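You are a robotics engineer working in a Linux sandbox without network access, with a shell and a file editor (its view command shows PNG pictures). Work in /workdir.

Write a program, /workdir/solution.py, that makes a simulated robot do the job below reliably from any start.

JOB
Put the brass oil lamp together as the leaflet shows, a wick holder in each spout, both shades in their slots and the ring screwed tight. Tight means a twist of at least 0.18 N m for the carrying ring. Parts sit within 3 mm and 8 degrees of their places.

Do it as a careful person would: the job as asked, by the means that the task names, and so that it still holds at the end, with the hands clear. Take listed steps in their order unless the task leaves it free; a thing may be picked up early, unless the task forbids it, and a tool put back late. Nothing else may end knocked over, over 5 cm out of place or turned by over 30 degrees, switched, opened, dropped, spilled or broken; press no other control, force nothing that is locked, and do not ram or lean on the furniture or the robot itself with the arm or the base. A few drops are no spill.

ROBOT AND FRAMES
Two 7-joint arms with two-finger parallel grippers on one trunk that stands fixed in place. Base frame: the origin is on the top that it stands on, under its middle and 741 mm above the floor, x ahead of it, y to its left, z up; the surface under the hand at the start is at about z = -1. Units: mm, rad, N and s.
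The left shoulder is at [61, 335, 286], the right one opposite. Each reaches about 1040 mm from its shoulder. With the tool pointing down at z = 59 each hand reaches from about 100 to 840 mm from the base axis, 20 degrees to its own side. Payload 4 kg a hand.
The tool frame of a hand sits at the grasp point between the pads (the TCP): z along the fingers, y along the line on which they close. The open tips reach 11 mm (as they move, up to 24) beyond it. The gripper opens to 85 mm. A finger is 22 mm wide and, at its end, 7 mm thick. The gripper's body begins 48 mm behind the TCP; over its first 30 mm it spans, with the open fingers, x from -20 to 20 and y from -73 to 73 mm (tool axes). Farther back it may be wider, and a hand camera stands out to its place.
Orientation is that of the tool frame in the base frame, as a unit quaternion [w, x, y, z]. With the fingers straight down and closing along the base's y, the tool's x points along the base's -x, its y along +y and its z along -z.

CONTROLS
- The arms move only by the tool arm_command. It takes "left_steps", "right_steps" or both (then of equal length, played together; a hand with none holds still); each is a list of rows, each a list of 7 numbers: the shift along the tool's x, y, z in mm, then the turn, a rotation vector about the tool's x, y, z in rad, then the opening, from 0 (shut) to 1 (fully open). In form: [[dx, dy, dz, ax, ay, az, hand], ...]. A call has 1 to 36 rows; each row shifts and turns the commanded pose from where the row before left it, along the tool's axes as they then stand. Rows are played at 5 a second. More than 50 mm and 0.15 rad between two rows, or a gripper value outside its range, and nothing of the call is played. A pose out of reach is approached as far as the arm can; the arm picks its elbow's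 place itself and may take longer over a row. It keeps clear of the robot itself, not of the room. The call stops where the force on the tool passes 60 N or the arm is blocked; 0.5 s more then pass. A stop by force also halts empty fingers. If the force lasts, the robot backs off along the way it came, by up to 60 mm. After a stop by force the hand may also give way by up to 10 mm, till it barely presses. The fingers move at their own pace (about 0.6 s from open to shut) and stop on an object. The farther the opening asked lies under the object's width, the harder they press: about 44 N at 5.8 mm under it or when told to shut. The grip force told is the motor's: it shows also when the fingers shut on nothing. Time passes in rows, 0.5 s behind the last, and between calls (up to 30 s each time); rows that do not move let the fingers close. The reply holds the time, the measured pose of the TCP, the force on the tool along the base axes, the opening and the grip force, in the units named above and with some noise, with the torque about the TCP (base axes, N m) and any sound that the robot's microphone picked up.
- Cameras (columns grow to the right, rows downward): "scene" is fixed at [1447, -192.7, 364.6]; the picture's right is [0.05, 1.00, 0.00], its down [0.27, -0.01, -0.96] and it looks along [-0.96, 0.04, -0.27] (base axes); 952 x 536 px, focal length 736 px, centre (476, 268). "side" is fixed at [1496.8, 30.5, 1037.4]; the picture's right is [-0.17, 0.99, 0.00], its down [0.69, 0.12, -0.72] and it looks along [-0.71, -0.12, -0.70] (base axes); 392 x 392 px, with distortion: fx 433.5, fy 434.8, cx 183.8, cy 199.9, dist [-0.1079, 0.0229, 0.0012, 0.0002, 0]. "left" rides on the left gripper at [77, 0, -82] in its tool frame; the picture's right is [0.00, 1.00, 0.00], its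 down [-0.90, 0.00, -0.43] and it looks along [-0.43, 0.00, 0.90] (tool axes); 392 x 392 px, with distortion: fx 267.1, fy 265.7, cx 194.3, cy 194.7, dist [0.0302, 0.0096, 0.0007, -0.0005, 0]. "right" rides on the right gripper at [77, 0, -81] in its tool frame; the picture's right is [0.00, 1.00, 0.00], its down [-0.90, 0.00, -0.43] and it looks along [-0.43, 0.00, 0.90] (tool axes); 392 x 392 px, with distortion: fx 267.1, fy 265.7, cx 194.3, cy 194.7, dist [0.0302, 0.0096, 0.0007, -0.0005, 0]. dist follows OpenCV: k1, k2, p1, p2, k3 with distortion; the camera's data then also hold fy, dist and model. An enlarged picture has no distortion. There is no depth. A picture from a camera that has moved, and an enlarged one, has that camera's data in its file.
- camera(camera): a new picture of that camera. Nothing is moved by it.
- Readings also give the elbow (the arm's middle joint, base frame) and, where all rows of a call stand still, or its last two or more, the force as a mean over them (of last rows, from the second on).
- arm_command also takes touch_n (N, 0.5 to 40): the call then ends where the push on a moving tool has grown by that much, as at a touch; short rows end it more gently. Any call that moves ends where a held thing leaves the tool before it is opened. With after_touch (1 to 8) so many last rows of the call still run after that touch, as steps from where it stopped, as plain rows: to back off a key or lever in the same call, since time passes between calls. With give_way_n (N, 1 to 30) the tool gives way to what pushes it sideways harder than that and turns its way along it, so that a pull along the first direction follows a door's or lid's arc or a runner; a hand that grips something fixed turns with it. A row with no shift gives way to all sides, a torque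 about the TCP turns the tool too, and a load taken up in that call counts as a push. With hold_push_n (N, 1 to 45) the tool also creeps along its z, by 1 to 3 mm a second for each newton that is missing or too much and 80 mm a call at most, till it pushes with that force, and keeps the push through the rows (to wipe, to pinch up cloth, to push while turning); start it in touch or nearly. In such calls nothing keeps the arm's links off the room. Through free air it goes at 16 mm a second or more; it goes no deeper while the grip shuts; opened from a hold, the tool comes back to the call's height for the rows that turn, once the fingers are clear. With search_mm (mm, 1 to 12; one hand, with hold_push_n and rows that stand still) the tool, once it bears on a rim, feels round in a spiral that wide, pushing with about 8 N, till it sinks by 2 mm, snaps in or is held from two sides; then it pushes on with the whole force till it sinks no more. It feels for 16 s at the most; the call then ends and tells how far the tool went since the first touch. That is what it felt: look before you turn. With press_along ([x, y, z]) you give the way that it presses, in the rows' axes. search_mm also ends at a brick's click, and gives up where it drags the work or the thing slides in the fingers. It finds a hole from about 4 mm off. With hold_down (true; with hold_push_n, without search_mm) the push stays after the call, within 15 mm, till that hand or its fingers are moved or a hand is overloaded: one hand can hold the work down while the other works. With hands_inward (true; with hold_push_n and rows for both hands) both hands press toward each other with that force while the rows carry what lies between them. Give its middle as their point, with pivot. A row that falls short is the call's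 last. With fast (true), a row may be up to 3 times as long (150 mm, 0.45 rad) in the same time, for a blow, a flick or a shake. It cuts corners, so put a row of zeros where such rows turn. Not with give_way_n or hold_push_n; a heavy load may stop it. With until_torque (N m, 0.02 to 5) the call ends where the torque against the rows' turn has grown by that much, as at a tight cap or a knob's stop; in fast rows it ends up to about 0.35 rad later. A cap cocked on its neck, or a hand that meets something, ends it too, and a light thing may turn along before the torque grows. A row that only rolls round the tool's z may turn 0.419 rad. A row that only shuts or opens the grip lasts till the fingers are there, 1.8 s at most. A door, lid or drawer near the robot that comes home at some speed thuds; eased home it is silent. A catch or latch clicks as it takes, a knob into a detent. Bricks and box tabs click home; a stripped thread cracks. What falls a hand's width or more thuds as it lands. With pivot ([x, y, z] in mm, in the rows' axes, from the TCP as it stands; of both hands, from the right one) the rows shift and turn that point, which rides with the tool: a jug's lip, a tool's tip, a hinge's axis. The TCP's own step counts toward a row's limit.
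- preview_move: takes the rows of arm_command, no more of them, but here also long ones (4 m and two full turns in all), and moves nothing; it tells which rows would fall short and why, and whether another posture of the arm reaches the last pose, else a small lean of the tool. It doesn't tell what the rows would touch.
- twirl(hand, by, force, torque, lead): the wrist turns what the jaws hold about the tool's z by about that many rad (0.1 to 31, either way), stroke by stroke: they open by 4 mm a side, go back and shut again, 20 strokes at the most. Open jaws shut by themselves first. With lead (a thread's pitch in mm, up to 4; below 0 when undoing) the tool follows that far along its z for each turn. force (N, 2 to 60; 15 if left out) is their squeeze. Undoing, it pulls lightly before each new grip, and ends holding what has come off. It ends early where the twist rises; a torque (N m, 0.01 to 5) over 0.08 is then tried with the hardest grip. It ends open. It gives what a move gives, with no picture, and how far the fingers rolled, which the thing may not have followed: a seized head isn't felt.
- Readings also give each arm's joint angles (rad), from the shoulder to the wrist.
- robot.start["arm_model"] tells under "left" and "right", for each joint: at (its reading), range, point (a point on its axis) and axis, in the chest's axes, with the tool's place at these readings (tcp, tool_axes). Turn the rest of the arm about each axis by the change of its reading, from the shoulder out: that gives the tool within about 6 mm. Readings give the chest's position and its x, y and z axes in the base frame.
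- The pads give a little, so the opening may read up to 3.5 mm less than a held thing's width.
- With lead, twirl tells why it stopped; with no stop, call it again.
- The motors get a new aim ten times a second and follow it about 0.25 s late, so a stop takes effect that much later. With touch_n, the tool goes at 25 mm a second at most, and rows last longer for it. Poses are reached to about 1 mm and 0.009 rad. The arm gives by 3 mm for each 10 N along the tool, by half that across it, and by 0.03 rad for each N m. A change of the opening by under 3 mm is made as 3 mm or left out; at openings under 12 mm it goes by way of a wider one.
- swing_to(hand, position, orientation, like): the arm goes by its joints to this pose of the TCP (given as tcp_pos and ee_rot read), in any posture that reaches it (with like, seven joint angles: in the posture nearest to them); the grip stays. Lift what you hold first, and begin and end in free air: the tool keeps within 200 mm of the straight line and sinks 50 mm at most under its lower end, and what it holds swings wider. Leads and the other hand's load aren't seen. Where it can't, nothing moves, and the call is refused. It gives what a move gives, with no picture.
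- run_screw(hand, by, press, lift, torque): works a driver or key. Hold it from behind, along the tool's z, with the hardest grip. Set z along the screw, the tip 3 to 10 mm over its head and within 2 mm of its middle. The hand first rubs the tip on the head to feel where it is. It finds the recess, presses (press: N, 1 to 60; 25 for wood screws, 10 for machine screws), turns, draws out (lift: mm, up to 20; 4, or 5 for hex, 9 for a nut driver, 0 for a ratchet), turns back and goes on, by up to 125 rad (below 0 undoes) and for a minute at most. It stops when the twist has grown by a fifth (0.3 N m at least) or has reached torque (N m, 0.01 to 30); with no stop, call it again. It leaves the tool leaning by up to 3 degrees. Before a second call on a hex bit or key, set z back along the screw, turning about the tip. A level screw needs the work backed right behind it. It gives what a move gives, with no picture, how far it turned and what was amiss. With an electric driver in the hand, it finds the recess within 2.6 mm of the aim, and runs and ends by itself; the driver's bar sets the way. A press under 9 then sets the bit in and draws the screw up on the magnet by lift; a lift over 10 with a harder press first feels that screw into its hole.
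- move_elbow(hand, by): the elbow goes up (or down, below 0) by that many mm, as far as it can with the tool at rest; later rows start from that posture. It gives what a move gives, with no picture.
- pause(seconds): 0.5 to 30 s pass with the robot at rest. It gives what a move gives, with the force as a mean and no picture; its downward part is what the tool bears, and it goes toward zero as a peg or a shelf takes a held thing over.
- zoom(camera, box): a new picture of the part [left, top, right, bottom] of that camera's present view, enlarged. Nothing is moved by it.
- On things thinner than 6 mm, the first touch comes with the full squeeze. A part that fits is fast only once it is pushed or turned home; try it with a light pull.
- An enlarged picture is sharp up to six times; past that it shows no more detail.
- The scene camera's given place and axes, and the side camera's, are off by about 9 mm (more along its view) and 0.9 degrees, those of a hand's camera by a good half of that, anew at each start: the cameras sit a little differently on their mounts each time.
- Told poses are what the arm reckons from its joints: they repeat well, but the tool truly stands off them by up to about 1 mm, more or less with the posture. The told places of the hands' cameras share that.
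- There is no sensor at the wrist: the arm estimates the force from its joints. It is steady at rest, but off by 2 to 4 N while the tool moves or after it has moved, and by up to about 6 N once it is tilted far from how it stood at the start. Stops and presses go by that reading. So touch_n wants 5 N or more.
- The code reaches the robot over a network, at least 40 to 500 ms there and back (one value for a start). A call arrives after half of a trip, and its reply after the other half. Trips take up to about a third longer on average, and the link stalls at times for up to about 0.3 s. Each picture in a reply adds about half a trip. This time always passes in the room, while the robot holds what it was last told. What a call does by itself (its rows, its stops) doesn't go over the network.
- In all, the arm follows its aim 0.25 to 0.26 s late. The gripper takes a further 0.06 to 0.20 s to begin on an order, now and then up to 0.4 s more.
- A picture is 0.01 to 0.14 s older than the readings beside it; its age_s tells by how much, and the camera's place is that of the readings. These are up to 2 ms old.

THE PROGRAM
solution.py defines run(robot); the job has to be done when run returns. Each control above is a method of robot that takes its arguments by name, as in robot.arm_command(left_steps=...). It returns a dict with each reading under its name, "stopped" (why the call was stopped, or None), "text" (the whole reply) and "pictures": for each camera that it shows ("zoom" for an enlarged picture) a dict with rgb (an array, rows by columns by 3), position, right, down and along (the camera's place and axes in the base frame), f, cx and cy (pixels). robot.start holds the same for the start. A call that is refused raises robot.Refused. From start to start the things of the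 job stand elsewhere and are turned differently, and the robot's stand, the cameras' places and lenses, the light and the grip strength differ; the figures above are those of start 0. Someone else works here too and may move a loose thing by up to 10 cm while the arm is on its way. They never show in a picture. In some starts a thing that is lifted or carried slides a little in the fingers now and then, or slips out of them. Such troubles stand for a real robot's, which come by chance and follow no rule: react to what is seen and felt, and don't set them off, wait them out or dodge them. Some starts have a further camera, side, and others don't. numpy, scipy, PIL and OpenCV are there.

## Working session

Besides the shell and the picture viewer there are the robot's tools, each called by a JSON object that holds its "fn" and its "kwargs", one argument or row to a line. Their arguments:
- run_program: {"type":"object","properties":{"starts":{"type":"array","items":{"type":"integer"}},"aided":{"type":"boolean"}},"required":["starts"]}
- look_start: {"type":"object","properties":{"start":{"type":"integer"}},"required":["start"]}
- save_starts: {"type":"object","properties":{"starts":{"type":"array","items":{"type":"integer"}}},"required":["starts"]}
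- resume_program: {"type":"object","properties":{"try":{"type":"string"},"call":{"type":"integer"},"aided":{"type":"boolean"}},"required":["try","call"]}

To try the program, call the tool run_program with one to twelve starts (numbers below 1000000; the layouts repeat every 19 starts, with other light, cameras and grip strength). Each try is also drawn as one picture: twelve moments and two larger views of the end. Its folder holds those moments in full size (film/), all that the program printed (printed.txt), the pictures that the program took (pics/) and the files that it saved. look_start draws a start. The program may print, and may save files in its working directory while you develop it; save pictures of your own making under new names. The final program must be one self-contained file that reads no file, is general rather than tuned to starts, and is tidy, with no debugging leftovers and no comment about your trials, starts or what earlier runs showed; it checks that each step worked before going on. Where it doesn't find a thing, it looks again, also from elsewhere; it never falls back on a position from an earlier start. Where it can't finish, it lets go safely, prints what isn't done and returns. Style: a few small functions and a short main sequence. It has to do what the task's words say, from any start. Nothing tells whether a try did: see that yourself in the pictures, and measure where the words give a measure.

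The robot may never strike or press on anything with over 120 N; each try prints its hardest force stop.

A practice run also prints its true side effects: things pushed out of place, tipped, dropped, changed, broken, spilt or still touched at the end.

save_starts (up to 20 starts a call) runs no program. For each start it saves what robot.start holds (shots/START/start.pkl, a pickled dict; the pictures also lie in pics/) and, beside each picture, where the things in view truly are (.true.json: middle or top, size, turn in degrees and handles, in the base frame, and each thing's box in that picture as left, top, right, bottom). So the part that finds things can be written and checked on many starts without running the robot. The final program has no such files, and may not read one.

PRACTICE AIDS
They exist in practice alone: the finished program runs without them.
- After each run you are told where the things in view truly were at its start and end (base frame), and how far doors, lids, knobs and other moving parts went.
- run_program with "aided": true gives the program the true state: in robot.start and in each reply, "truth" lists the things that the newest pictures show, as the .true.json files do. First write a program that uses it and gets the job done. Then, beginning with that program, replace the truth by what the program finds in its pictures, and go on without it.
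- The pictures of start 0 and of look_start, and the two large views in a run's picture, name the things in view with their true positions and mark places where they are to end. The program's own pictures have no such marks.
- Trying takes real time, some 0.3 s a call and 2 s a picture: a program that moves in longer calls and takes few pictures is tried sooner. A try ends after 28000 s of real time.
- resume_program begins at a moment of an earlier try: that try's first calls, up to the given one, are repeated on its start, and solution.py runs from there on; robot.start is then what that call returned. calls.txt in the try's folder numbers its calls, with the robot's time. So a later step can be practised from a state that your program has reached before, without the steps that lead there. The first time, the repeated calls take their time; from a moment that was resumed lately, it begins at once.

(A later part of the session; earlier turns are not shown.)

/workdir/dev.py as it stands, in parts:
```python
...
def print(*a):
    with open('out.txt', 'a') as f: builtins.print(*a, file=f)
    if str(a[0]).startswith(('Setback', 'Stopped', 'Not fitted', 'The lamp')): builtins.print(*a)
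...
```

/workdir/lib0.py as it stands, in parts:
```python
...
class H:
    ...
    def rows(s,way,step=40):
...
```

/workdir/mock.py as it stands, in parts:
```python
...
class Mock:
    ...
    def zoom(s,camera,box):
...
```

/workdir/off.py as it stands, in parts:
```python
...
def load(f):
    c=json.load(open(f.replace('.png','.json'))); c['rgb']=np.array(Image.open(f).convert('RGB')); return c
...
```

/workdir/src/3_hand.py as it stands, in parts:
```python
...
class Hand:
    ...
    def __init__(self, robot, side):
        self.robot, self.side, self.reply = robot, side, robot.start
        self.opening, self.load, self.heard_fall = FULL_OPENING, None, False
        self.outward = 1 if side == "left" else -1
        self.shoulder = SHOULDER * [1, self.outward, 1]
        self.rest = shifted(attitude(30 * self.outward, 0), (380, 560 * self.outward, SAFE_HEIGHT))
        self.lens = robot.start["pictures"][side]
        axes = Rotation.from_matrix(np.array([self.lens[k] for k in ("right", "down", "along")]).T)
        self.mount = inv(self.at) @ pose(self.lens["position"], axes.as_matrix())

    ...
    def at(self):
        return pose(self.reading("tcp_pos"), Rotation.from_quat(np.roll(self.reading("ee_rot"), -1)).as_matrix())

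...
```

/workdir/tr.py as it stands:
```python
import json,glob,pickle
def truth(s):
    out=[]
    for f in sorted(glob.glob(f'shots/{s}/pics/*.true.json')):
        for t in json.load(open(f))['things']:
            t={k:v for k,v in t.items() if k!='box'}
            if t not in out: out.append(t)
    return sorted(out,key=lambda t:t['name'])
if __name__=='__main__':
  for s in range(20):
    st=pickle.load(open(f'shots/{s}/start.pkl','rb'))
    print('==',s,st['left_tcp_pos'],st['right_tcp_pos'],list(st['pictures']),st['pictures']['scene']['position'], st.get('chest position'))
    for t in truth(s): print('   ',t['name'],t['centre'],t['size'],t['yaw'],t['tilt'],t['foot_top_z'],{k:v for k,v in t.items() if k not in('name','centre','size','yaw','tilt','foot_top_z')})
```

{"fn": "run_program", "kwargs": {
  "starts": [42,43,120,45,46,47,67,49,50,51,52,58]
}}

```text
start 42: the program ran to its end; ended at 1154 s after 828 calls; force stops 0; side effects: none; picture: runs/022_start42/film.png
truly, at the start (base frame, mm): lamp foot middle [557.0, -281.0, 96.0], turned -157.0 degrees; vase turning middle [699.0, -213.0, 12.0], turned -97.0 degrees; ball turning middle [502.0, 5.0, 1.0], turned -21.0 degrees; oil font middle [716.0, -464.0, 9.0], turned -3.0 degrees; wick holder middle [301.0, 122.0, 9.0], turned -168.0 degrees; wick holder middle [364.0, 100.0, 9.0], turned 22.0 degrees; wick holder middle [290.0, -168.0, 9.0], turned -8.0 degrees; wick holder middle [378.0, 154.0, 9.0], turned -70.0 degrees; font cover middle [365.0, -243.0, -2.0], turned -177.0 degrees; shade arm middle [848.0, -279.0, -3.0], turned 154.0 degrees; lamp shade middle [258.0, 21.0, 30.0], turned 130.0 degrees; lamp shade middle [211.0, 76.0, 30.0], turned 130.0 degrees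; spool turning middle [449.0, -69.0, 11.0], turned -60.0 degrees; wooden collar middle [257.0, 196.0, -3.0], turned -56.0 degrees; carrying ring middle [390.0, -135.0, -1.0], turned -76.0 degrees; oil lamp leaflet middle [358.0, -496.0, 123.0], turned 145.0 degrees
truly, at the end (base frame, mm): lamp foot middle [558.0, -280.0, 96.0], turned -157.0 degrees; vase turning middle [558.0, -280.0, 33.0], turned -110.0 degrees; ball turning middle [558.0, -280.0, 64.0], turned -21.0 degrees; oil font middle [558.0, -280.0, 92.0], turned 23.0 degrees; wick holder middle [616.0, -303.0, 111.0], turned -161.0 degrees; wick holder middle [535.0, -337.0, 111.0], turned 18.0 degrees; wick holder middle [581.0, -222.0, 111.0], turned 15.0 degrees; wick holder middle [501.0, -257.0, 111.0], turned -62.0 degrees; font cover middle [558.0, -281.0, 117.0], turned -169.0 degrees; shade arm middle [558.0, -280.0, 130.0], turned -157.0 degrees; lamp shade middle [491.0, -308.0, 160.0], turned 23.0 degrees; lamp shade middle [624.0, -253.0, 160.0], turned -158.0 degrees; spool turning middle [558.0, -280.0, 156.0], turned -53.0 degrees; wooden collar middle [558.0, -281.0, 182.0], turned -49.0 degrees; carrying ring middle [558.0, -280.0, 216.0], turned -33.0 degrees; oil lamp leaflet middle [358.0, -496.0, 123.0], turned 145.0 degrees
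Setback: the wick holder is not in the hand.
Setback: the font cover is not in the hand.
The lamp is put together.

start 43: the program ran to its end; ended at 942 s after 770 calls; force stops 0; side effects: none; picture: runs/022_start43/film.png
truly, at the start (base frame, mm): lamp foot middle [352.0, -408.0, 104.0], turned 26.0 degrees; vase turning middle [586.0, -523.0, 20.0], turned -96.0 degrees; ball turning middle [102.0, -152.0, 9.0], turned 19.0 degrees; oil font middle [486.0, -599.0, 17.0], turned 46.0 degrees; wick holder middle [322.0, 24.0, 18.0], turned 111.0 degrees; wick holder middle [348.0, 77.0, 18.0], turned -30.0 degrees; wick holder middle [481.0, -149.0, 18.0], turned 84.0 degrees; wick holder middle [395.0, 83.0, 18.0], turned -155.0 degrees; font cover middle [357.0, -95.0, 6.0], turned -9.0 degrees; shade arm middle [478.0, -249.0, 5.0], turned 114.0 degrees; lamp shade middle [223.0, 22.0, 39.0], turned 129.0 degrees; lamp shade middle [177.0, 77.0, 39.0], turned 129.0 degrees; spool turning middle [384.0, -199.0, 19.0], turned -28.0 degrees; wooden collar middle [109.0, -210.0, 5.0], turned -134.0 degrees; carrying ring middle [290.0, 151.0, 7.0], turned -10.0 degrees; oil lamp leaflet middle [203.0, -593.0, 132.0], turned 125.0 degrees
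truly, at the end (base frame, mm): lamp foot middle [353.0, -408.0, 104.0], turned 25.0 degrees; vase turning middle [352.0, -406.0, 42.0], turned -111.0 degrees; ball turning middle [353.0, -408.0, 73.0], turned 68.0 degrees; oil font middle [353.0, -407.0, 101.0], turned 23.0 degrees; wick holder middle [329.0, -465.0, 119.0], turned 113.0 degrees; wick holder middle [295.0, -385.0, 119.0], turned -37.0 degrees; wick holder middle [375.0, -350.0, 119.0], turned 92.0 degrees; wick holder middle [411.0, -430.0, 119.0], turned -161.0 degrees; font cover middle [353.0, -407.0, 126.0], turned -5.0 degrees; shade arm middle [353.0, -408.0, 139.0], turned 25.0 degrees; lamp shade middle [287.0, -439.0, 168.0], turned -155.0 degrees; lamp shade middle [417.0, -377.0, 168.0], turned 26.0 degrees; spool turning middle [353.0, -407.0, 165.0], turned -32.0 degrees; wooden collar middle [352.0, -407.0, 191.0], turned -96.0 degrees; carrying ring middle [353.0, -408.0, 224.0], turned -49.0 degrees; oil lamp leaflet middle [203.0, -593.0, 132.0], turned 125.0 degrees
Setback: the collar is not in the hand.
The lamp is put together.

start 120: the program ran to its end; ended at 1000 s after 792 calls; force stops 0; side effects: none; picture: runs/022_start120/film.png
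truly, at the start (base frame, mm): lamp foot middle [364.0, -155.0, 105.0], turned -36.0 degrees; vase turning middle [577.0, -18.0, 21.0], turned -81.0 degrees; ball turning middle [6.0, 123.0, 10.0], turned -93.0 degrees; oil font middle [670.0, -306.0, 18.0], turned 38.0 degrees; wick holder middle [91.0, -48.0, 7.0], turned 164.0 degrees; wick holder middle [290.0, -24.0, 18.0], turned 58.0 degrees; wick holder middle [454.0, -65.0, 18.0], turned 57.0 degrees; wick holder middle [326.0, 166.0, 18.0], turned -43.0 degrees; font cover middle [502.0, -242.0, 7.0], turned 10.0 degrees; shade arm middle [697.0, -123.0, 6.0], turned -20.0 degrees; lamp shade middle [263.0, 64.0, 39.0], turned 144.0 degrees; lamp shade middle [205.0, 106.0, 39.0], turned 144.0 degrees; spool turning middle [389.0, 6.0, 20.0], turned 145.0 degrees; wooden collar middle [35.0, 182.0, 6.0], turned 38.0 degrees; carrying ring middle [260.0, 198.0, 8.0], turned 164.0 degrees; oil lamp leaflet middle [458.0, -507.0, 132.0], turned 149.0 degrees
truly, at the end (base frame, mm): lamp foot middle [364.0, -154.0, 105.0], turned -36.0 degrees; vase turning middle [364.0, -154.0, 43.0], turned -90.0 degrees; ball turning middle [364.0, -154.0, 74.0], turned -133.0 degrees; oil font middle [364.0, -155.0, 102.0], turned -37.0 degrees; wick holder middle [303.0, -163.0, 120.0], turned -38.0 degrees; wick holder middle [426.0, -147.0, 120.0], turned 53.0 degrees; wick holder middle [373.0, -216.0, 120.0], turned 50.0 degrees; wick holder middle [356.0, -93.0, 120.0], turned -79.0 degrees; font cover middle [364.0, -155.0, 126.0], turned 19.0 degrees; shade arm middle [364.0, -154.0, 139.0], turned -36.0 degrees; lamp shade middle [421.0, -197.0, 169.0], turned 144.0 degrees; lamp shade middle [306.0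, -112.0, 169.0], turned 144.0 degrees; spool turning middle [364.0, -155.0, 165.0], turned 140.0 degrees; wooden collar middle [364.0, -155.0, 191.0], turned 18.0 degrees; carrying ring middle [364.0, -154.0, 225.0], turned 82.0 degrees; oil lamp leaflet middle [458.0, -507.0, 132.0], turned 149.0 degrees
The lamp is put together.

start 45: the program ran to its end; ended at 1003 s after 756 calls; force stops 0; side effects: none; picture: runs/022_start45/film.png
truly, at the start (base frame, mm): lamp foot middle [535.0, -120.0, 97.0], turned -65.0 degrees; vase turning middle [361.0, -16.0, 13.0], turned -75.0 degrees; ball turning middle [394.0, 64.0, 2.0], turned 101.0 degrees; oil font middle [666.0, -237.0, 10.0], turned -150.0 degrees; wick holder middle [66.0, 40.0, 11.0], turned 30.0 degrees; wick holder middle [222.0, 67.0, 11.0], turned 63.0 degrees; wick holder middle [319.0, 74.0, 11.0], turned 77.0 degrees; wick holder middle [213.0, -52.0, 11.0], turned -129.0 degrees; font cover middle [467.0, 149.0, -1.0], turned 89.0 degrees; shade arm middle [578.0, -363.0, -2.0], turned -62.0 degrees; lamp shade middle [253.0, 142.0, 32.0], turned 138.0 degrees; lamp shade middle [199.0, 190.0, 32.0], turned 138.0 degrees; spool turning middle [405.0, -71.0, 12.0], turned 25.0 degrees; wooden collar middle [88.0, 242.0, -2.0], turned -8.0 degrees; carrying ring middle [364.0, 166.0, 0.0], turned -29.0 degrees; oil lamp leaflet middle [415.0, -500.0, 125.0], turned 141.0 degrees
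truly, at the end (base frame, mm): lamp foot middle [537.0, -120.0, 97.0], turned -65.0 degrees; vase turning middle [537.0, -120.0, 35.0], turned -89.0 degrees; ball turning middle [536.0, -120.0, 66.0], turned 38.0 degrees; oil font middle [536.0, -120.0, 94.0], turned -65.0 degrees; wick holder middle [557.0, -62.0, 112.0], turned 55.0 degrees; wick holder middle [595.0, -141.0, 112.0], turned 88.0 degrees; wick holder middle [516.0, -179.0, 112.0], turned -149.0 degrees; font cover middle [537.0, -120.0, 119.0], turned 24.0 degrees; shade arm middle [537.0, -120.0, 132.0], turned -66.0 degrees; lamp shade middle [508.0, -55.0, 161.0], turned 115.0 degrees; lamp shade middle [567.0, -185.0, 161.0], turned 114.0 degrees; spool turning middle [536.0, -120.0, 158.0], turned 18.0 degrees; wooden collar middle [537.0, -121.0, 184.0], turned -30.0 degrees; carrying ring middle [537.0, -120.0, 217.0], turned -118.0 degrees; oil lamp leaflet middle [415.0, -500.0, 125.0], turned 141.0 degrees
Setback: the left hand did not get through.
The lamp is put together.

start 46: the program ran to its end; ended at 1045 s after 767 calls; force stops 0; side effects: none; picture: runs/022_start46/film.png
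truly, at the start (base frame, mm): lamp foot middle [401.0, -91.0, 98.0], turned 32.0 degrees; vase turning middle [277.0, 9.0, 14.0], turned -128.0 degrees; ball turning middle [235.0, 245.0, 3.0], turned 150.0 degrees; oil font middle [548.0, -226.0, 11.0], turned 167.0 degrees; wick holder middle [448.0, 116.0, 11.0], turned -101.0 degrees; wick holder middle [73.0, 67.0, 11.0], turned -162.0 degrees; wick holder middle [414.0, 174.0, 11.0], turned -1.0 degrees; wick holder middle [292.0, -180.0, 11.0], turned 12.0 degrees; font cover middle [532.0, 13.0, 0.0], turned -14.0 degrees; shade arm middle [681.0, -395.0, -1.0], turned -29.0 degrees; lamp shade middle [229.0, 94.0, 32.0], turned 116.0 degrees; lamp shade middle [197.0, 159.0, 32.0], turned 116.0 degrees; spool turning middle [420.0, 68.0, 13.0], turned -171.0 degrees; wooden collar middle [370.0, 150.0, -1.0], turned -60.0 degrees; carrying ring middle [295.0, 193.0, 1.0], turned -29.0 degrees; oil lamp leaflet middle [348.0, -477.0, 126.0], turned 142.0 degrees
truly, at the end (base frame, mm): lamp foot middle [401.0, -90.0, 98.0], turned 31.0 degrees; vase turning middle [401.0, -90.0, 36.0], turned -160.0 degrees; ball turning middle [402.0, -91.0, 67.0], turned 134.0 degrees; oil font middle [401.0, -90.0, 95.0], turned -150.0 degrees; wick holder middle [462.0, -105.0, 113.0], turned -72.0 degrees; wick holder middle [385.0, -151.0, 113.0], turned 109.0 degrees; wick holder middle [341.0, -75.0, 113.0], turned -16.0 degrees; wick holder middle [417.0, -30.0, 113.0], turned -1.0 degrees; font cover middle [401.0, -91.0, 120.0], turned -13.0 degrees; shade arm middle [401.0, -90.0, 133.0], turned 35.0 degrees; lamp shade middle [341.0, -131.0, 162.0], turned 35.0 degrees; lamp shade middle [460.0, -50.0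, 162.0], turned 35.0 degrees; spool turning middle [401.0, -90.0, 159.0], turned 178.0 degrees; wooden collar middle [401.0, -90.0, 185.0], turned -73.0 degrees; carrying ring middle [401.0, -90.0, 218.0], turned -19.0 degrees; oil lamp leaflet middle [348.0, -477.0, 126.0], turned 142.0 degrees
Setback: the font is not as it was.
The lamp is put together.

start 47: the program ran to its end; ended at 1036 s after 771 calls; force stops 0; side effects: none; picture: runs/022_start47/film.png
truly, at the start (base frame, mm): lamp foot middle [239.0, -187.0, 104.0], turned 139.0 degrees; vase turning middle [445.0, -166.0, 20.0], turned -39.0 degrees; ball turning middle [516.0, -239.0, 9.0], turned 24.0 degrees; oil font middle [578.0, -393.0, 17.0], turned 73.0 degrees; wick holder middle [356.0, 83.0, 17.0], turned 107.0 degrees; wick holder middle [273.0, -32.0, 17.0], turned -74.0 degrees; wick holder middle [257.0, 129.0, 17.0], turned 9.0 degrees; wick holder middle [319.0, 57.0, 17.0], turned -72.0 degrees; font cover middle [592.0, -220.0, 6.0], turned 82.0 degrees; shade arm middle [706.0, -316.0, 5.0], turned 155.0 degrees; lamp shade middle [238.0, 39.0, 38.0], turned 132.0 degrees; lamp shade middle [190.0, 92.0, 38.0], turned 132.0 degrees; spool turning middle [378.0, 46.0, 19.0], turned -148.0 degrees; wooden collar middle [470.0, -72.0, 5.0], turned -27.0 degrees; carrying ring middle [181.0, 213.0, 7.0], turned -146.0 degrees; oil lamp leaflet middle [418.0, -603.0, 131.0], turned 131.0 degrees
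truly, at the end (base frame, mm): lamp foot middle [239.0, -188.0, 104.0], turned 139.0 degrees; vase turning middle [240.0, -188.0, 42.0], turned -94.0 degrees; ball turning middle [239.0, -188.0, 73.0], turned -31.0 degrees; oil font middle [239.0, -188.0, 101.0], turned -40.0 degrees; wick holder middle [176.0, -193.0, 119.0], turned 127.0 degrees; wick holder middle [301.0, -183.0, 119.0], turned -113.0 degrees; wick holder middle [244.0, -249.0, 119.0], turned 44.0 degrees; wick holder middle [233.0, -127.0, 119.0], turned -83.0 degrees; font cover middle [239.0, -188.0, 126.0], turned 87.0 degrees; shade arm middle [239.0, -188.0, 139.0], turned 138.0 degrees; lamp shade middle [186.0, -139.0, 168.0], turned 138.0 degrees; lamp shade middle [292.0, -236.0, 168.0], turned 138.0 degrees; spool turning middle [240.0, -188.0, 165.0], turned -161.0 degrees; wooden collar middle [240.0, -188.0, 191.0], turned -11.0 degrees; carrying ring middle [239.0, -188.0, 224.0], turned 104.0 degrees; oil lamp leaflet middle [418.0, -603.0, 131.0], turned 131.0 degrees
The lamp is put together.

start 67: the program ran to its end; ended at 1448 s after 1045 calls; force stops 0; side effects: none; picture: runs/022_start67/film.png
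truly, at the start (base frame, mm): lamp foot middle [405.0, -79.0, 96.0], turned 84.0 degrees; vase turning middle [543.0, -289.0, 12.0], turned 145.0 degrees; ball turning middle [295.0, 26.0, 1.0], turned 114.0 degrees; oil font middle [671.0, -150.0, 9.0], turned 18.0 degrees; wick holder middle [508.0, -219.0, 9.0], turned -2.0 degrees; wick holder middle [352.0, 55.0, 9.0], turned 177.0 degrees; wick holder middle [286.0, -149.0, 9.0], turned -12.0 degrees; wick holder middle [235.0, 200.0, 9.0], turned 43.0 degrees; font cover middle [580.0, -11.0, -2.0], turned 60.0 degrees; shade arm middle [797.0, -222.0, -3.0], turned -103.0 degrees; lamp shade middle [202.0, 67.0, 30.0], turned 125.0 degrees; lamp shade middle [161.0, 126.0, 30.0], turned 125.0 degrees; spool turning middle [394.0, 128.0, 11.0], turned -91.0 degrees; wooden collar middle [250.0, -20.0, -3.0], turned 104.0 degrees; carrying ring middle [64.0, 215.0, -1.0], turned -57.0 degrees; oil lamp leaflet middle [398.0, -426.0, 124.0], turned 155.0 degrees
truly, at the end (base frame, mm): lamp foot middle [405.0, -79.0, 96.0], turned 84.0 degrees; vase turning middle [404.0, -79.0, 34.0], turned 144.0 degrees; ball turning middle [405.0, -79.0, 65.0], turned 155.0 degrees; oil font middle [404.0, -79.0, 93.0], turned -97.0 degrees; wick holder middle [443.0, -128.0, 111.0], turned 140.0 degrees; wick holder middle [366.0, -30.0, 111.0], turned -177.0 degrees; wick holder middle [356.0, -117.0, 111.0], turned -4.0 degrees; wick holder middle [453.0, -41.0, 111.0], turned 52.0 degrees; font cover middle [405.0, -79.0, 118.0], turned 68.0 degrees; shade arm middle [405.0, -79.0, 131.0], turned -97.0 degrees; lamp shade middle [396.0, -151.0, 160.0], turned 82.0 degrees; lamp shade middle [414.0, -8.0,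 160.0], turned 82.0 degrees; spool turning middle [405.0, -79.0, 157.0], turned -83.0 degrees; wooden collar middle [404.0, -80.0, 183.0], turned 98.0 degrees; carrying ring middle [405.0, -79.0, 216.0], turned -153.0 degrees; oil lamp leaflet middle [398.0, -426.0, 124.0], turned 155.0 degrees
Setback: the vase is not in the hand.
Setback: the vase is not in the hand.
Setback: the left hand did not get through.
Setback: the left hand did not get through.
Setback: the right hand did not get through.
Setback: the carrying ring is not in the hand.
The lamp is put together.

start 49: the program ran to its end; ended at 978 s after 772 calls; force stops 0; side effects: none; picture: runs/022_start49/film.png
truly, at the start (base frame, mm): lamp foot middle [360.0, -185.0, 95.0], turned -44.0 degrees; vase turning middle [521.0, -54.0, 11.0], turned -6.0 degrees; ball turning middle [307.0, 127.0, 0.0], turned -48.0 degrees; oil font middle [568.0, -262.0, 8.0], turned 118.0 degrees; wick holder middle [152.0, 226.0, 9.0], turned 129.0 degrees; wick holder middle [409.0, -41.0, 9.0], turned 172.0 degrees; wick holder middle [232.0, 194.0, 9.0], turned 138.0 degrees; wick holder middle [365.0, 164.0, 9.0], turned 34.0 degrees; font cover middle [622.0, -156.0, -3.0], turned -131.0 degrees; shade arm middle [745.0, -184.0, -4.0], turned 139.0 degrees; lamp shade middle [229.0, 90.0, 30.0], turned 151.0 degrees; lamp shade middle [166.0, 125.0, 30.0], turned 151.0 degrees; spool turning middle [301.0, -39.0, 10.0], turned -33.0 degrees; wooden collar middle [172.0, -174.0, -4.0], turned 138.0 degrees; carrying ring middle [388.0, 97.0, -2.0], turned 2.0 degrees; oil lamp leaflet middle [523.0, -511.0, 123.0], turned 140.0 degrees
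truly, at the end (base frame, mm): lamp foot middle [360.0, -185.0, 95.0], turned -48.0 degrees; vase turning middle [361.0, -185.0, 33.0], turned -50.0 degrees; ball turning middle [360.0, -186.0, 64.0], turned 144.0 degrees; oil font middle [361.0, -185.0, 92.0], turned 133.0 degrees; wick holder middle [423.0, -186.0, 111.0], turned 156.0 degrees; wick holder middle [299.0, -183.0, 111.0], turned 170.0 degrees; wick holder middle [362.0, -123.0, 111.0], turned 121.0 degrees; wick holder middle [359.0, -247.0, 111.0], turned 18.0 degrees; font cover middle [361.0, -185.0, 117.0], turned -134.0 degrees; shade arm middle [360.0, -184.0, 130.0], turned 134.0 degrees; lamp shade middle [311.0, -133.0, 160.0], turned 134.0 degrees; spool turning middle [361.0, -185.0, 156.0], turned -48.0 degrees; wooden collar middle [361.0, -184.0, 182.0], turned 138.0 degrees; carrying ring middle [360.0, -185.0, 215.0], turned -116.0 degrees; oil lamp leaflet middle [523.0, -511.0, 123.0], turned 140.0 degrees
Setback: the vase is no longer there.
The lamp is put together.

start 50: the program ran to its end; ended at 2008 s after 1972 calls; force stops 0; side effects: none; picture: runs/022_start50/film.png
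truly, at the start (base frame, mm): lamp foot middle [429.0, -133.0, 104.0], turned 129.0 degrees; vase turning middle [593.0, -163.0, 20.0], turned -92.0 degrees; ball turning middle [341.0, -39.0, 9.0], turned -130.0 degrees; oil font middle [514.0, -301.0, 17.0], turned 73.0 degrees; wick holder middle [247.0, 158.0, 17.0], turned 153.0 degrees; wick holder middle [262.0, 235.0, 17.0], turned 163.0 degrees; wick holder middle [245.0, -45.0, 17.0], turned -132.0 degrees; wick holder middle [322.0, -101.0, 17.0], turned -42.0 degrees; font cover middle [706.0, -280.0, 6.0], turned 47.0 degrees; shade arm middle [565.0, -411.0, 5.0], turned 43.0 degrees; lamp shade middle [389.0, 80.0, 38.0], turned 131.0 degrees; lamp shade middle [342.0, 134.0, 38.0], turned 131.0 degrees; spool turning middle [345.0, -288.0, 19.0], turned -173.0 degrees; wooden collar middle [124.0, 255.0, 5.0], turned 79.0 degrees; carrying ring middle [177.0, 126.0, 7.0], turned 62.0 degrees; oil lamp leaflet middle [299.0, -520.0, 131.0], turned 133.0 degrees
truly, at the end (base frame, mm): lamp foot middle [429.0, -133.0, 104.0], turned 129.0 degrees; vase turning middle [429.0, -132.0, 42.0], turned -119.0 degrees; ball turning middle [429.0, -133.0, 73.0], turned -145.0 degrees; oil font middle [429.0, -133.0, 101.0], turned 132.0 degrees; wick holder middle [432.0, -71.0, 119.0], turned 161.0 degrees; wick holder middle [366.0, -129.0, 119.0], turned 160.0 degrees; wick holder middle [426.0, -195.0, 119.0], turned -134.0 degrees; wick holder middle [490.0, -136.0, 119.0], turned -75.0 degrees; font cover middle [429.0, -133.0, 126.0], turned 60.0 degrees; shade arm middle [429.0, -133.0, 139.0], turned -47.0 degrees; lamp shade middle [477.0, -186.0, 168.0], turned 133.0 degrees; lamp shade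 middle [380.0, -81.0, 168.0], turned 133.0 degrees; spool turning middle [429.0, -133.0, 165.0], turned -175.0 degrees; wooden collar middle [429.0, -133.0, 191.0], turned 60.0 degrees; carrying ring middle [429.0, -133.0, 224.0], turned 114.0 degrees; oil lamp leaflet middle [299.0, -520.0, 131.0], turned 133.0 degrees
Setback: the font is no longer there.
The lamp is put together.

start 51: the simulator could not run this start; take another

start 52: the program ran to its end; ended at 1222 s after 752 calls; force stops 0; side effects: none; picture: runs/022_start52/film.png
truly, at the start (base frame, mm): lamp foot middle [326.0, -198.0, 103.0], turned 120.0 degrees; vase turning middle [366.0, -368.0, 19.0], turned 66.0 degrees; ball turning middle [344.0, -58.0, 8.0], turned -69.0 degrees; oil font middle [460.0, -525.0, 16.0], turned 62.0 degrees; wick holder middle [253.0, -6.0, 17.0], turned -124.0 degrees; wick holder middle [115.0, 227.0, 17.0], turned 77.0 degrees; wick holder middle [272.0, -91.0, 17.0], turned 5.0 degrees; wick holder middle [189.0, -179.0, 17.0], turned -88.0 degrees; font cover middle [445.0, -345.0, 5.0], turned -176.0 degrees; shade arm middle [562.0, -266.0, 4.0], turned 121.0 degrees; lamp shade middle [223.0, 65.0, 38.0], turned 128.0 degrees; lamp shade middle [179.0, 122.0, 38.0], turned 128.0 degrees; spool turning middle [221.0, -246.0, 18.0], turned 24.0 degrees; wooden collar middle [268.0, 106.0, 4.0], turned 23.0 degrees; carrying ring middle [342.0, 27.0, 6.0], turned 9.0 degrees; oil lamp leaflet middle [229.0, -583.0, 131.0], turned 129.0 degrees
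truly, at the end (base frame, mm): lamp foot middle [328.0, -199.0, 103.0], turned 119.0 degrees; vase turning middle [328.0, -200.0, 41.0], turned 93.0 degrees; ball turning middle [328.0, -200.0, 72.0], turned -52.0 degrees; oil font middle [328.0, -200.0, 100.0], turned 119.0 degrees; wick holder middle [268.0, -183.0, 118.0], turned -124.0 degrees; wick holder middle [345.0, -140.0, 118.0], turned 107.0 degrees; wick holder middle [387.0, -217.0, 118.0], turned 19.0 degrees; wick holder middle [311.0, -259.0, 118.0], turned -108.0 degrees; font cover middle [328.0, -200.0, 125.0], turned -177.0 degrees; shade arm middle [328.0, -199.0, 138.0], turned 120.0 degrees; lamp shade middle [364.0, -261.0, 167.0], turned 120.0 degrees; lamp shade middle [293.0, -137.0, 167.0], turned 120.0 degrees; spool turning middle [328.0, -199.0, 164.0], turned 24.0 degrees; wooden collar middle [328.0, -199.0, 190.0], turned 38.0 degrees; carrying ring middle [328.0, -199.0, 223.0], turned 59.0 degrees; oil lamp leaflet middle [229.0, -583.0, 131.0], turned 129.0 degrees
The lamp is put together.

start 58: the program ran to its end; ended at 1193 s after 897 calls; force stops 0; side effects: none; picture: runs/022_start58/film.png
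truly, at the start (base frame, mm): lamp foot middle [171.0, -132.0, 101.0], turned 90.0 degrees; vase turning middle [-2.0, -217.0, 17.0], turned -51.0 degrees; ball turning middle [198.0, 316.0, 6.0], turned 62.0 degrees; oil font middle [177.0, -419.0, 14.0], turned -84.0 degrees; wick holder middle [78.0, -53.0, 15.0], turned -162.0 degrees; wick holder middle [191.0, 261.0, 15.0], turned -110.0 degrees; wick holder middle [165.0, -2.0, 15.0], turned -158.0 degrees; wick holder middle [7.0, -88.0, 15.0], turned -37.0 degrees; font cover middle [286.0, -476.0, 3.0], turned 133.0 degrees; shade arm middle [315.0, -223.0, 2.0], turned -93.0 degrees; lamp shade middle [172.0, 85.0, 36.0], turned 107.0 degrees; lamp shade middle [152.0, 154.0, 36.0], turned 107.0 degrees; spool turning middle [244.0, 238.0, 16.0], turned 154.0 degrees; wooden collar middle [279.0, -53.0, 2.0], turned 21.0 degrees; carrying ring middle [305.0, 317.0, 4.0], turned -137.0 degrees
truly, at the end (base frame, mm): lamp foot middle [171.0, -132.0, 101.0], turned 90.0 degrees; vase turning middle [170.0, -132.0, 39.0], turned -78.0 degrees; ball turning middle [170.0, -132.0, 70.0], turned 50.0 degrees; oil font middle [170.0, -131.0, 98.0], turned -90.0 degrees; wick holder middle [214.0, -87.0, 116.0], turned 123.0 degrees; wick holder middle [126.0, -175.0, 116.0], turned -37.0 degrees; wick holder middle [214.0, -175.0, 116.0], turned 173.0 degrees; wick holder middle [126.0, -87.0, 116.0], turned -21.0 degrees; font cover middle [170.0, -131.0, 123.0], turned 118.0 degrees; shade arm middle [171.0, -132.0, 136.0], turned -91.0 degrees; lamp shade middle [173.0, -61.0, 165.0], turned 89.0 degrees; lamp shade middle [170.0, -204.0, 165.0], turned 89.0 degrees; spool turning middle [171.0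, -131.0, 162.0], turned 108.0 degrees; wooden collar middle [171.0, -131.0, 188.0], turned 18.0 degrees; carrying ring middle [171.0, -132.0, 221.0], turned -155.0 degrees
Setback: the left hand did not get through.
The lamp is put together.
```

```bash
cd /workdir; ls runs/022_start45 runs/022_start45/film; ls runs/022_start45/pics | tail -4; ls runs/022_start49/pics | tail -4; head -c 600 runs/022_start50/calls.txt; awk '{print $2,$3,$4}' runs/022_start50/calls.txt | head -0
```

```text
runs/022_start45:
calls.txt
film
film.png
pics
printed.txt
solution.py

runs/022_start45/film:
00_0s.png
01_50s.png
02_89s.png
03_131s.png
04_181s.png
05_258s.png
06_322s.png
07_446s.png
08_615s.png
09_762s.png
10_890s.png
11_1003s.png
809_zoom.json
809_zoom.png
810_zoom.json
810_zoom.png
818_zoom.json
818_zoom.png
825_zoom.json
825_zoom.png
1 0.1 s preview_move
2 1.0 s arm_command
3 8.7 s swing_to
4 8.7 s zoom
5 8.8 s zoom
6 11.5 s preview_move
7 12.3 s arm_command
8 21.1 s swing_to
9 21.1 s zoom
10 21.2 s zoom
11 24.1 s preview_move
12 27.7 s arm_command
13 27.8 s zoom
14 27.9 s zoom
15 29.5 s zoom
16 30.8 s zoom
17 32.9 s zoom
18 36.6 s zoom
19 36.8 s zoom
20 37.2 s zoom
21 37.7 s preview_move
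22 39.5 s arm_command
23 39.5 s zoom
24 39.7 s zoom
25 39.8 s zoom
26 42.8 s zoom
27 44.7 s zoom
28 51.2 s swing_to
29 51.2 s preview_move
30 52.4 s arm_command
31 52.4 s zoom
32 52.6 s zoom
33 56.6 s zoom
34 58.7 s zoom
35 59.1 s zoom
36
```

```bash
cd /workdir && cat > last.py <<'E'
"""last pictures of clean runs: python last.py N RUN.."""
import sys,glob,cv2,numpy as np
n=int(sys.argv[1]); rows=[]
for r in sys.argv[2:]:
    fs=sorted(glob.glob(f'runs/{r}/pics/*.png'),key=lambda f:int(f.split('/')[-1].split('_')[0]))[-n:]
    rows.append(np.hstack([cv2.resize(cv2.imread(f),(170,170),interpolation=cv2.INTER_AREA) for f in fs]))
cv2.imwrite('/tmp/m.png',np.vstack(rows))
E
python last.py 8 022_start45 022_start49; python - <<'E'
import collections
L=[l.split() for l in open('/workdir/runs/022_start50/calls.txt')]
for i in range(0,len(L),100):
    c=collections.Counter(l[3] for l in L[i:i+100]); print(i,L[i][1],dict(c))
E
```

```text
0 0.1 {'preview_move': 17, 'arm_command': 17, 'swing_to': 7, 'zoom': 59}
100 127.7 {'zoom': 13, 'preview_move': 41, 'arm_command': 42, 'swing_to': 2, 'move_elbow': 2}
200 256.8 {'arm_command': 41, 'preview_move': 37, 'zoom': 18, 'swing_to': 2, 'move_elbow': 2}
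300 368.7 {'preview_move': 38, 'arm_command': 48, 'zoom': 12, 'move_elbow': 1, 'swing_to': 1}
400 474.0 {'preview_move': 38, 'arm_command': 48, 'zoom': 12, 'swing_to': 2}
500 590.8 {'preview_move': 43, 'arm_command': 44, 'zoom': 12, 'swing_to': 1}
600 689.2 {'preview_move': 36, 'arm_command': 37, 'zoom': 25, 'swing_to': 2}
700 775.1 {'preview_move': 33, 'arm_command': 33, 'zoom': 30, 'swing_to': 4}
800 871.6 {'zoom': 24, 'preview_move': 37, 'arm_command': 37, 'swing_to': 2}
900 961.0 {'zoom': 25, 'preview_move': 37, 'arm_command': 37, 'swing_to': 1}
1000 1044.6 {'zoom': 24, 'swing_to': 2, 'preview_move': 37, 'arm_command': 37}
1100 1136.5 {'zoom': 35, 'swing_to': 3, 'preview_move': 31, 'arm_command': 31}
1200 1223.3 {'zoom': 26, 'preview_move': 36, 'arm_command': 36, 'swing_to': 2}
1300 1310.2 {'preview_move': 34, 'arm_command': 33, 'zoom': 31, 'swing_to': 2}
1400 1394.2 {'preview_move': 36, 'arm_command': 37, 'zoom': 25, 'swing_to': 2}
1500 1482.4 {'preview_move': 38, 'arm_command': 36, 'zoom': 24, 'swing_to': 2}
1600 1567.9 {'arm_command': 39, 'zoom': 22, 'preview_move': 37, 'swing_to': 2}
1700 1658.2 {'preview_move': 34, 'arm_command': 60, 'swing_to': 1, 'zoom': 5}
1800 1794.5 {'arm_command': 59, 'preview_move': 31, 'zoom': 9, 'move_elbow': 1}
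1900 1937.3 {'arm_command': 31, 'preview_move': 25, 'zoom': 15, 'swing_to': 1}
```

View /tmp/m.png

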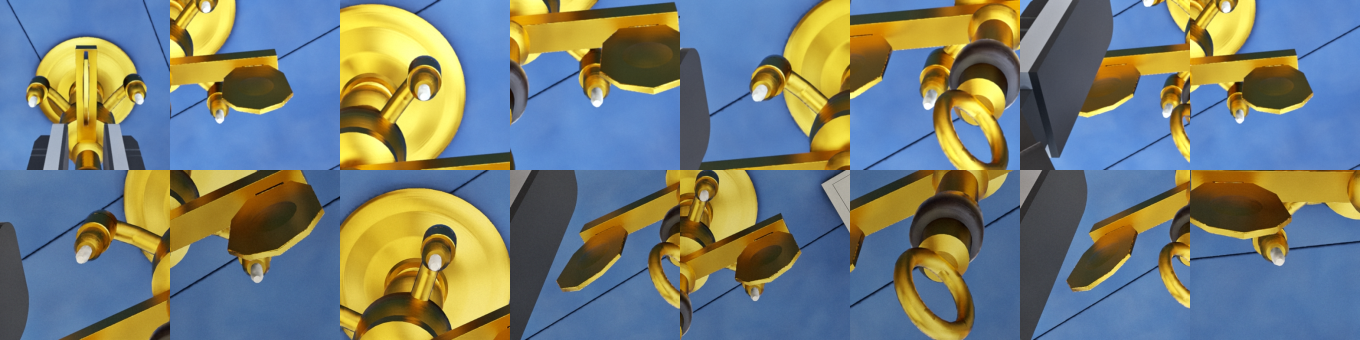

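```bash
cd /workdir && cat runs/022_start50/pics/$(ls runs/022_start50/pics | grep json | head -1) | head -c 500; cat > at.py <<'E'
"""crops of a clean run's pictures around a place: python at.py RUN X Y Z RADIUS FROM TO [MAX]"""
import sys,glob,json,cv2,numpy as np
r=sys.argv[1]; P=np.array(sys.argv[2:5],float); R=float(sys.argv[5]); a,b=int(sys.argv[6]),int(sys.argv[7]); out=[]
for f in sorted(glob.glob(f'runs/{r}/pics/*zoom.json'),key=lambda f:int(f.split('/')[-1].split('_')[0])):
    n=int(f.split('/')[-1].split('_')[0]); d=json.load(open(f))
    if not a<=n<=b: continue
    v=P-d['position']; z=v@d['along']
    if z<20: continue
    u=d['cx']+d['f']*(v@d['right'])/z; w=d['cy']+d['f']*(v@d['down'])/z
    im=cv2.imread(f[:-4]+'png')
    if not(0<u<im.shape[1] and 0<w<im.shape[0]): continue
    s=75/(R*d['f']/z); c=cv2.warpAffine(im,np.array([[s,0,75-s*u],[0,s,75-s*w]]),(150,150),flags=cv2.INTER_CUBIC)
    cv2.putText(c,f"{n} f{d['f']:.0f}",(2,12),0,.4,(0,255,0)); out.append(c)
print(len(out)); out=out[:int(sys.argv[8]) if len(sys.argv)>8 else 16]
while len(out)%8: out.append(out[0]*0)
cv2.imwrite('/tmp/m.png',np.vstack([np.hstack(out[i:i+8]) for i in range(0,len(out),8)]))
E
python at.py 022_start50 124 255 5 60 0 800 24
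```

```text
{"position": [465.4, -8.3, 418.1], "right": [0.0014, 1.0, -0.0034], "down": [0.9031, 0.0002, 0.4295], "along": [0.4295, -0.0036, -0.9031], "f": 267.1, "cx": 194.3, "cy": 194.7, "fy": 265.7, "dist": [0.0302, 0.0096, 0.0007, -0.0005, 0], "model": "radial", "age_s": 0.025}19
```

View /tmp/m.png

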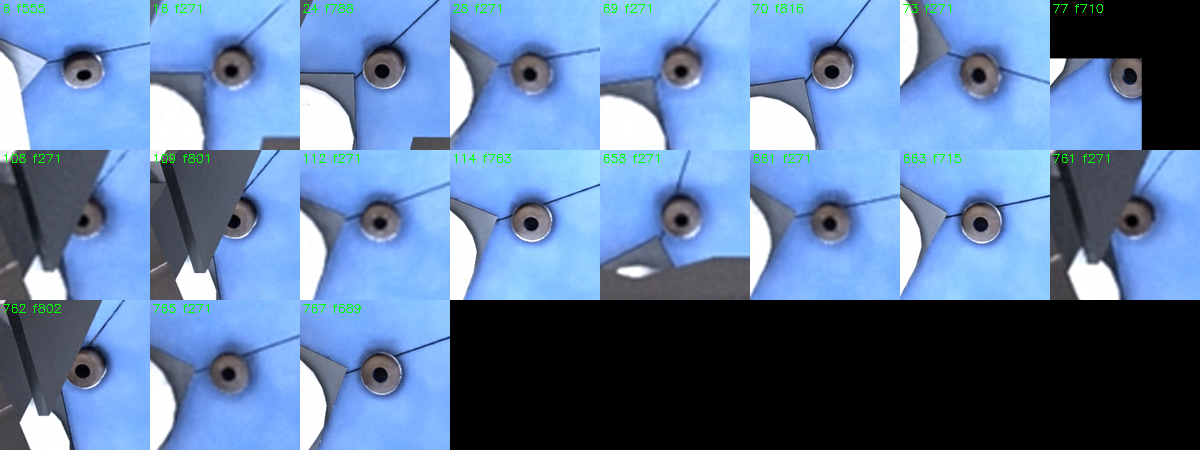

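```bash
cd /workdir && cat sv.py | head -30; cat > /tmp/c1.py <<'E'
import sys; sys.path.insert(0,'/workdir')
import glob,json,cv2,numpy as np,re
def truth(s):
    out={}
    for f in glob.glob(f'/workdir/shots/{s}/pics/*.true.json'):
        d=json.load(open(f)); d=d if isinstance(d,list) else d['things']
        for t in d: out[(t['name'],*t['centre'])]=t
    return list(out.values())
seen=set()
for r in sorted(glob.glob('/workdir/runs/0[12]*'))[::-1]:
    s=int(r.split('start')[1])
    if s in seen: continue
    seen.add(s); tr=truth(s%19)
    c=[t['centre'] for t in tr if 'collar' in t['name']]; sh=[t['centre'] for t in tr if 'lamp shade' in t['name']]
    if not c or len(sh)<2: continue
    res={'c':[],'r':[]}
    for f in glob.glob(r+'/pics/0[0-5]?_zoom.json'):
        d=json.load(open(f))
        if d['f']<400 or d['f']>1000: continue
        for k,P,R in (('c',np.array(c[0]),14),('r',np.r_[np.mean(sh,0)[:2],10],7)):
            v=P-d['position']; z=v@d['along']
            if z<20: continue
            u=d['cx']+d['f']*(v@d['right'])/z; w=d['cy']+d['f']*(v@d['down'])/z
            if not(40<u<350 and 40<w<350): continue
            im=cv2.imread(f[:-4]+'png')[...,::-1].astype(float); red,green,blue=im.transpose(2,0,1)
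            tb=(blue-red>0.3*blue+6)&(blue>green+4)
            yy,xx=np.mgrid[:im.shape[0],:im.shape[1]]; m=(np.hypot(xx-u,yy-w)<R*d['f']/z)&~tb
            if m.sum()>30: res[k].append(np.r_[np.percentile(im[m],60,axis=0),np.median(im[tb],0)])
    o=[max(v,key=lambda a:a[1]).astype(int).tolist() if v else None for v in res.values()]
    print(s,'collar',o[0],'rack',o[1])
E
python /tmp/c1.py | sort -n
```

```text
"""replay of surveys: python sv.py RUNPREFIX starts..."""
import sys
from off import *
from tr import truth
NAMES=dict(foot=FOOT,vase=VASE,ball=BALL,wick=WICK,cover=COVER,arm=BEAM,spool=SPOOL,collar=COLLAR,ring=RING)
def kind_of(t): return FONT if t['name']=='oil font' else SHADE if t['name']=='lamp shade' else next((v for a,v in NAMES.items() if a in t['name'].split() and 'board' not in t['name']),None)
def state(b,tr):
    out=''
    for t in tr:
        out+='#' if any(p.kind is kind_of(t) and norm(p.middle[:2]-t['centre'][:2])<12 for p in b.loose+b.lamp) else '.'
    return out+' '+str([(p.kind.name[:5],*p.middle[:2].round().astype(int).tolist(),round(lean_of(p.pose))) for p in b.loose if not any(p.kind is kind_of(t) and norm(p.middle[:2]-t['centre'][:2])<12 for t in tr)])
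if __name__=='__main__':
  for s in sys.argv[2:]:
    tr=[t for t in truth(int(s)%19) if kind_of(t)]; b=Bench(); last=''; hist=[]
    for p in pics(f'{sys.argv[1]}_start{s}'):
        if p.c['tag']=='take': break
        if p.c['tag']!='look_around': continue
        p.screens.append((TRUNK,pose()))
        if p.f<600 and not p.c['fits']:
            sc=Scene(p,b.table); b.loose=[q for q in b.loose if not sc.lacks(q)]; o='O'
        else: b.study(p); o='z'
        hist.append((p,o,state(b,tr)))
    print(s,hist[-1][2])
    for i,t in enumerate(tr):
        if hist[-1][2][i]=='.': print('   ',t['name'],t['centre'],' '.join(f"{o}{p.n}{st[i]}" for p,o,st in hist if p.holds(p.project(t['centre']))))
0 collar [75, 75, 82, 77, 116, 183] rack [202, 182, 138, 80, 122, 187]
1 collar [94, 93, 100, 90, 138, 214] rack [237, 223, 188, 79, 119, 189]
2 collar [102, 101, 112, 85, 124, 189] rack [234, 214, 178, 90, 130, 196]
3 collar [89, 84, 84, 101, 142, 196] rack [229, 211, 172, 101, 142, 196]
4 collar [69, 67, 68, 81, 121, 179] rack [211, 194, 162, 74, 112, 171]
5 collar [109, 102, 105, 85, 122, 181] rack [216, 191, 156, 77, 110, 168]
6 collar [91, 92, 105, 78, 117, 181] rack [246, 225, 188, 89, 132, 203]
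7 collar [84, 80, 87, 89, 130, 191] rack [232, 212, 175, 89, 130, 191]
8 collar [80, 78, 84, 87, 130, 200] rack [224, 211, 177, 87, 130, 200]
9 collar [88, 83, 82, 85, 126, 188] rack [227, 208, 165, 81, 119, 181]
10 collar [95, 91, 95, 89, 127, 189] rack [244, 222, 182, 91, 130, 193]
11 collar [84, 82, 88, 83, 119, 176] rack [201, 179, 140, 73, 105, 159]
12 collar [98, 97, 107, 94, 136, 198] rack [221, 199, 164, 89, 127, 183]
13 collar [82, 78, 84, 89, 130, 189] rack [225, 204, 166, 92, 132, 192]
14 collar [82, 79, 85, 84, 125, 189] rack [229, 211, 174, 83, 123, 188]
15 collar [83, 84, 86, 85, 128, 184] rack [213, 199, 166, 86, 127, 186]
16 collar [82, 74, 68, 84, 116, 160] rack [221, 195, 151, 84, 116, 165]
17 collar [93, 85, 82, 99, 134, 188] rack [239, 214, 169, 89, 126, 186]
18 collar [102, 96, 106, 91, 130, 194] rack [249, 219, 182, 86, 121, 186]
19 collar [81, 79, 90, 78, 110, 172] rack [216, 191, 159, 77, 111, 172]
20 collar [107, 95, 99, 93, 125, 181] rack [254, 215, 171, 89, 119, 176]
21 collar [91, 90, 101, 87, 128, 196] rack [239, 222, 187, 87, 128, 196]
22 collar [85, 76, 74, 95, 129, 182] rack [245, 213, 168, 95, 131, 189]
23 collar [92, 88, 94, 88, 127, 187] rack [233, 209, 174, 88, 127, 187]
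24 collar [72, 71, 79, 74, 113, 178] rack [231, 215, 175, 85, 125, 191]
25 collar None rack None
26 collar [75, 67, 69, 98, 132, 186] rack [212, 185, 143, 81, 114, 169]
27 collar None rack [240, 221, 181, 90, 131, 190]
28 collar None rack [52, 52, 54, 91, 130, 190]
29 collar [87, 88, 98, 79, 116, 183] rack [220, 203, 164, 79, 116, 183]
30 collar [80, 79, 89, 75, 109, 164] rack [189, 170, 141, 72, 103, 156]
31 collar [99, 97, 106, 84, 119, 174] rack [216, 193, 160, 89, 124, 177]
33 collar [88, 83, 87, 101, 145, 207] rack [248, 226, 190, 93, 135, 197]
34 collar [116, 114, 117, 116, 169, 244] rack [255, 253, 212, 104, 152, 229]
35 collar [96, 91, 91, 99, 139, 198] rack [234, 210, 163, 92, 131, 192]
36 collar [82, 77, 78, 92, 127, 180] rack [228, 203, 158, 87, 125, 184]
37 collar [97, 93, 98, 91, 131, 191] rack [208, 190, 153, 79, 113, 168]
38 collar [84, 84, 94, 82, 120, 181] rack [217, 201, 169, 88, 129, 187]
39 collar [89, 88, 96, 77, 116, 176] rack [216, 200, 167, 71, 105, 167]
40 collar [79, 79, 83, 77, 116, 176] rack [223, 206, 167, 88, 130, 190]
41 collar [80, 74, 75, 91, 126, 174] rack [228, 206, 164, 92, 130, 183]
42 collar [111, 104, 106, 71, 105, 158] rack [202, 182, 153, 73, 106, 161]
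43 collar [79, 78, 87, 90, 137, 206] rack [210, 195, 162, 74, 113, 176]
44 collar [102, 101, 107, 92, 131, 187] rack [227, 204, 163, 87, 125, 177]
45 collar [82, 77, 80, 97, 133, 190] rack [222, 200, 164, 87, 123, 182]
46 collar None rack [124, 123, 129, 86, 132, 203]
47 collar None rack [47, 51, 56, 72, 113, 179]
48 collar [89, 90, 99, 85, 124, 188] rack [220, 198, 148, 85, 124, 188]
49 collar [89, 87, 96, 87, 126, 186] rack [230, 207, 170, 84, 120, 180]
50 collar [113, 107, 114, 127, 182, 254] rack [255, 255, 225, 124, 177, 254]
52 collar [73, 71, 76, 74, 111, 177] rack [218, 202, 169, 74, 111, 177]
58 collar [93, 86, 88, 93, 133, 190] rack [242, 218, 177, 100, 138, 196]
63 collar [89, 85, 92, 86, 122, 182] rack [229, 204, 161, 86, 122, 182]
67 collar [101, 100, 114, 88, 125, 194] rack [232, 210, 173, 88, 125, 194]
82 collar [75, 69, 68, 81, 118, 181] rack [238, 214, 169, 90, 132, 201]
101 collar [78, 72, 73, 82, 117, 174] rack [214, 191, 152, 83, 118, 174]
120 collar [84, 84, 92, 90, 134, 200] rack [240, 224, 187, 90, 134, 200]
```

{"fn": "save_starts", "kwargs": {
  "starts": [1000,1001,1002,1003,1004,1005,1006,1007,1008,1009,1010,1011,1012,1013,1014,1015,1016,1017,1018,1019]
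}}

```text
shots/1000: start.pkl, pics/000_scene.true.json, pics/000_right.true.json, pics/000_left.true.json, pics/000_side.true.json
shots/1001: start.pkl, pics/000_scene.true.json, pics/000_right.true.json, pics/000_left.true.json, pics/000_side.true.json
shots/1002: start.pkl, pics/000_scene.true.json, pics/000_right.true.json, pics/000_left.true.json, pics/000_side.true.json
shots/1003: start.pkl, pics/000_scene.true.json, pics/000_right.true.json, pics/000_left.true.json, pics/000_side.true.json
shots/1004: start.pkl, pics/000_scene.true.json, pics/000_right.true.json, pics/000_left.true.json, pics/000_side.true.json
shots/1005: start.pkl, pics/000_scene.true.json, pics/000_right.true.json, pics/000_left.true.json, pics/000_side.true.json
shots/1006: start.pkl, pics/000_scene.true.json, pics/000_right.true.json, pics/000_left.true.json, pics/000_side.true.json
shots/1007: start.pkl, pics/000_scene.true.json, pics/000_right.true.json, pics/000_left.true.json, pics/000_side.true.json
shots/1008: start.pkl, pics/000_scene.true.json, pics/000_right.true.json, pics/000_left.true.json, pics/000_side.true.json
shots/1009: start.pkl, pics/000_scene.true.json, pics/000_right.true.json, pics/000_left.true.json, pics/000_side.true.json
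shots/1010: start.pkl, pics/000_scene.true.json, pics/000_right.true.json, pics/000_left.true.json, pics/000_side.true.json
shots/1011: start.pkl, pics/000_scene.true.json, pics/000_right.true.json, pics/000_left.true.json, pics/000_side.true.json
shots/1012: start.pkl, pics/000_scene.true.json, pics/000_right.true.json, pics/000_left.true.json, pics/000_side.true.json
shots/1013: start.pkl, pics/000_scene.true.json, pics/000_right.true.json, pics/000_left.true.json, pics/000_side.true.json
shots/1014: start.pkl, pics/000_scene.true.json, pics/000_right.true.json, pics/000_left.true.json, pics/000_side.true.json
shots/1015: start.pkl, pics/000_scene.true.json, pics/000_right.true.json, pics/000_left.true.json, pics/000_side.true.json
shots/1016: start.pkl, pics/000_scene.true.json, pics/000_right.true.json, pics/000_left.true.json, pics/000_side.true.json
shots/1017: start.pkl, pics/000_scene.true.json, pics/000_right.true.json, pics/000_left.true.json, pics/000_side.true.json
shots/1018: start.pkl, pics/000_scene.true.json, pics/000_right.true.json, pics/000_left.true.json, pics/000_side.true.json
shots/1019: start.pkl, pics/000_scene.true.json, pics/000_right.true.json, pics/000_left.true.json, pics/000_side.true.json
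```

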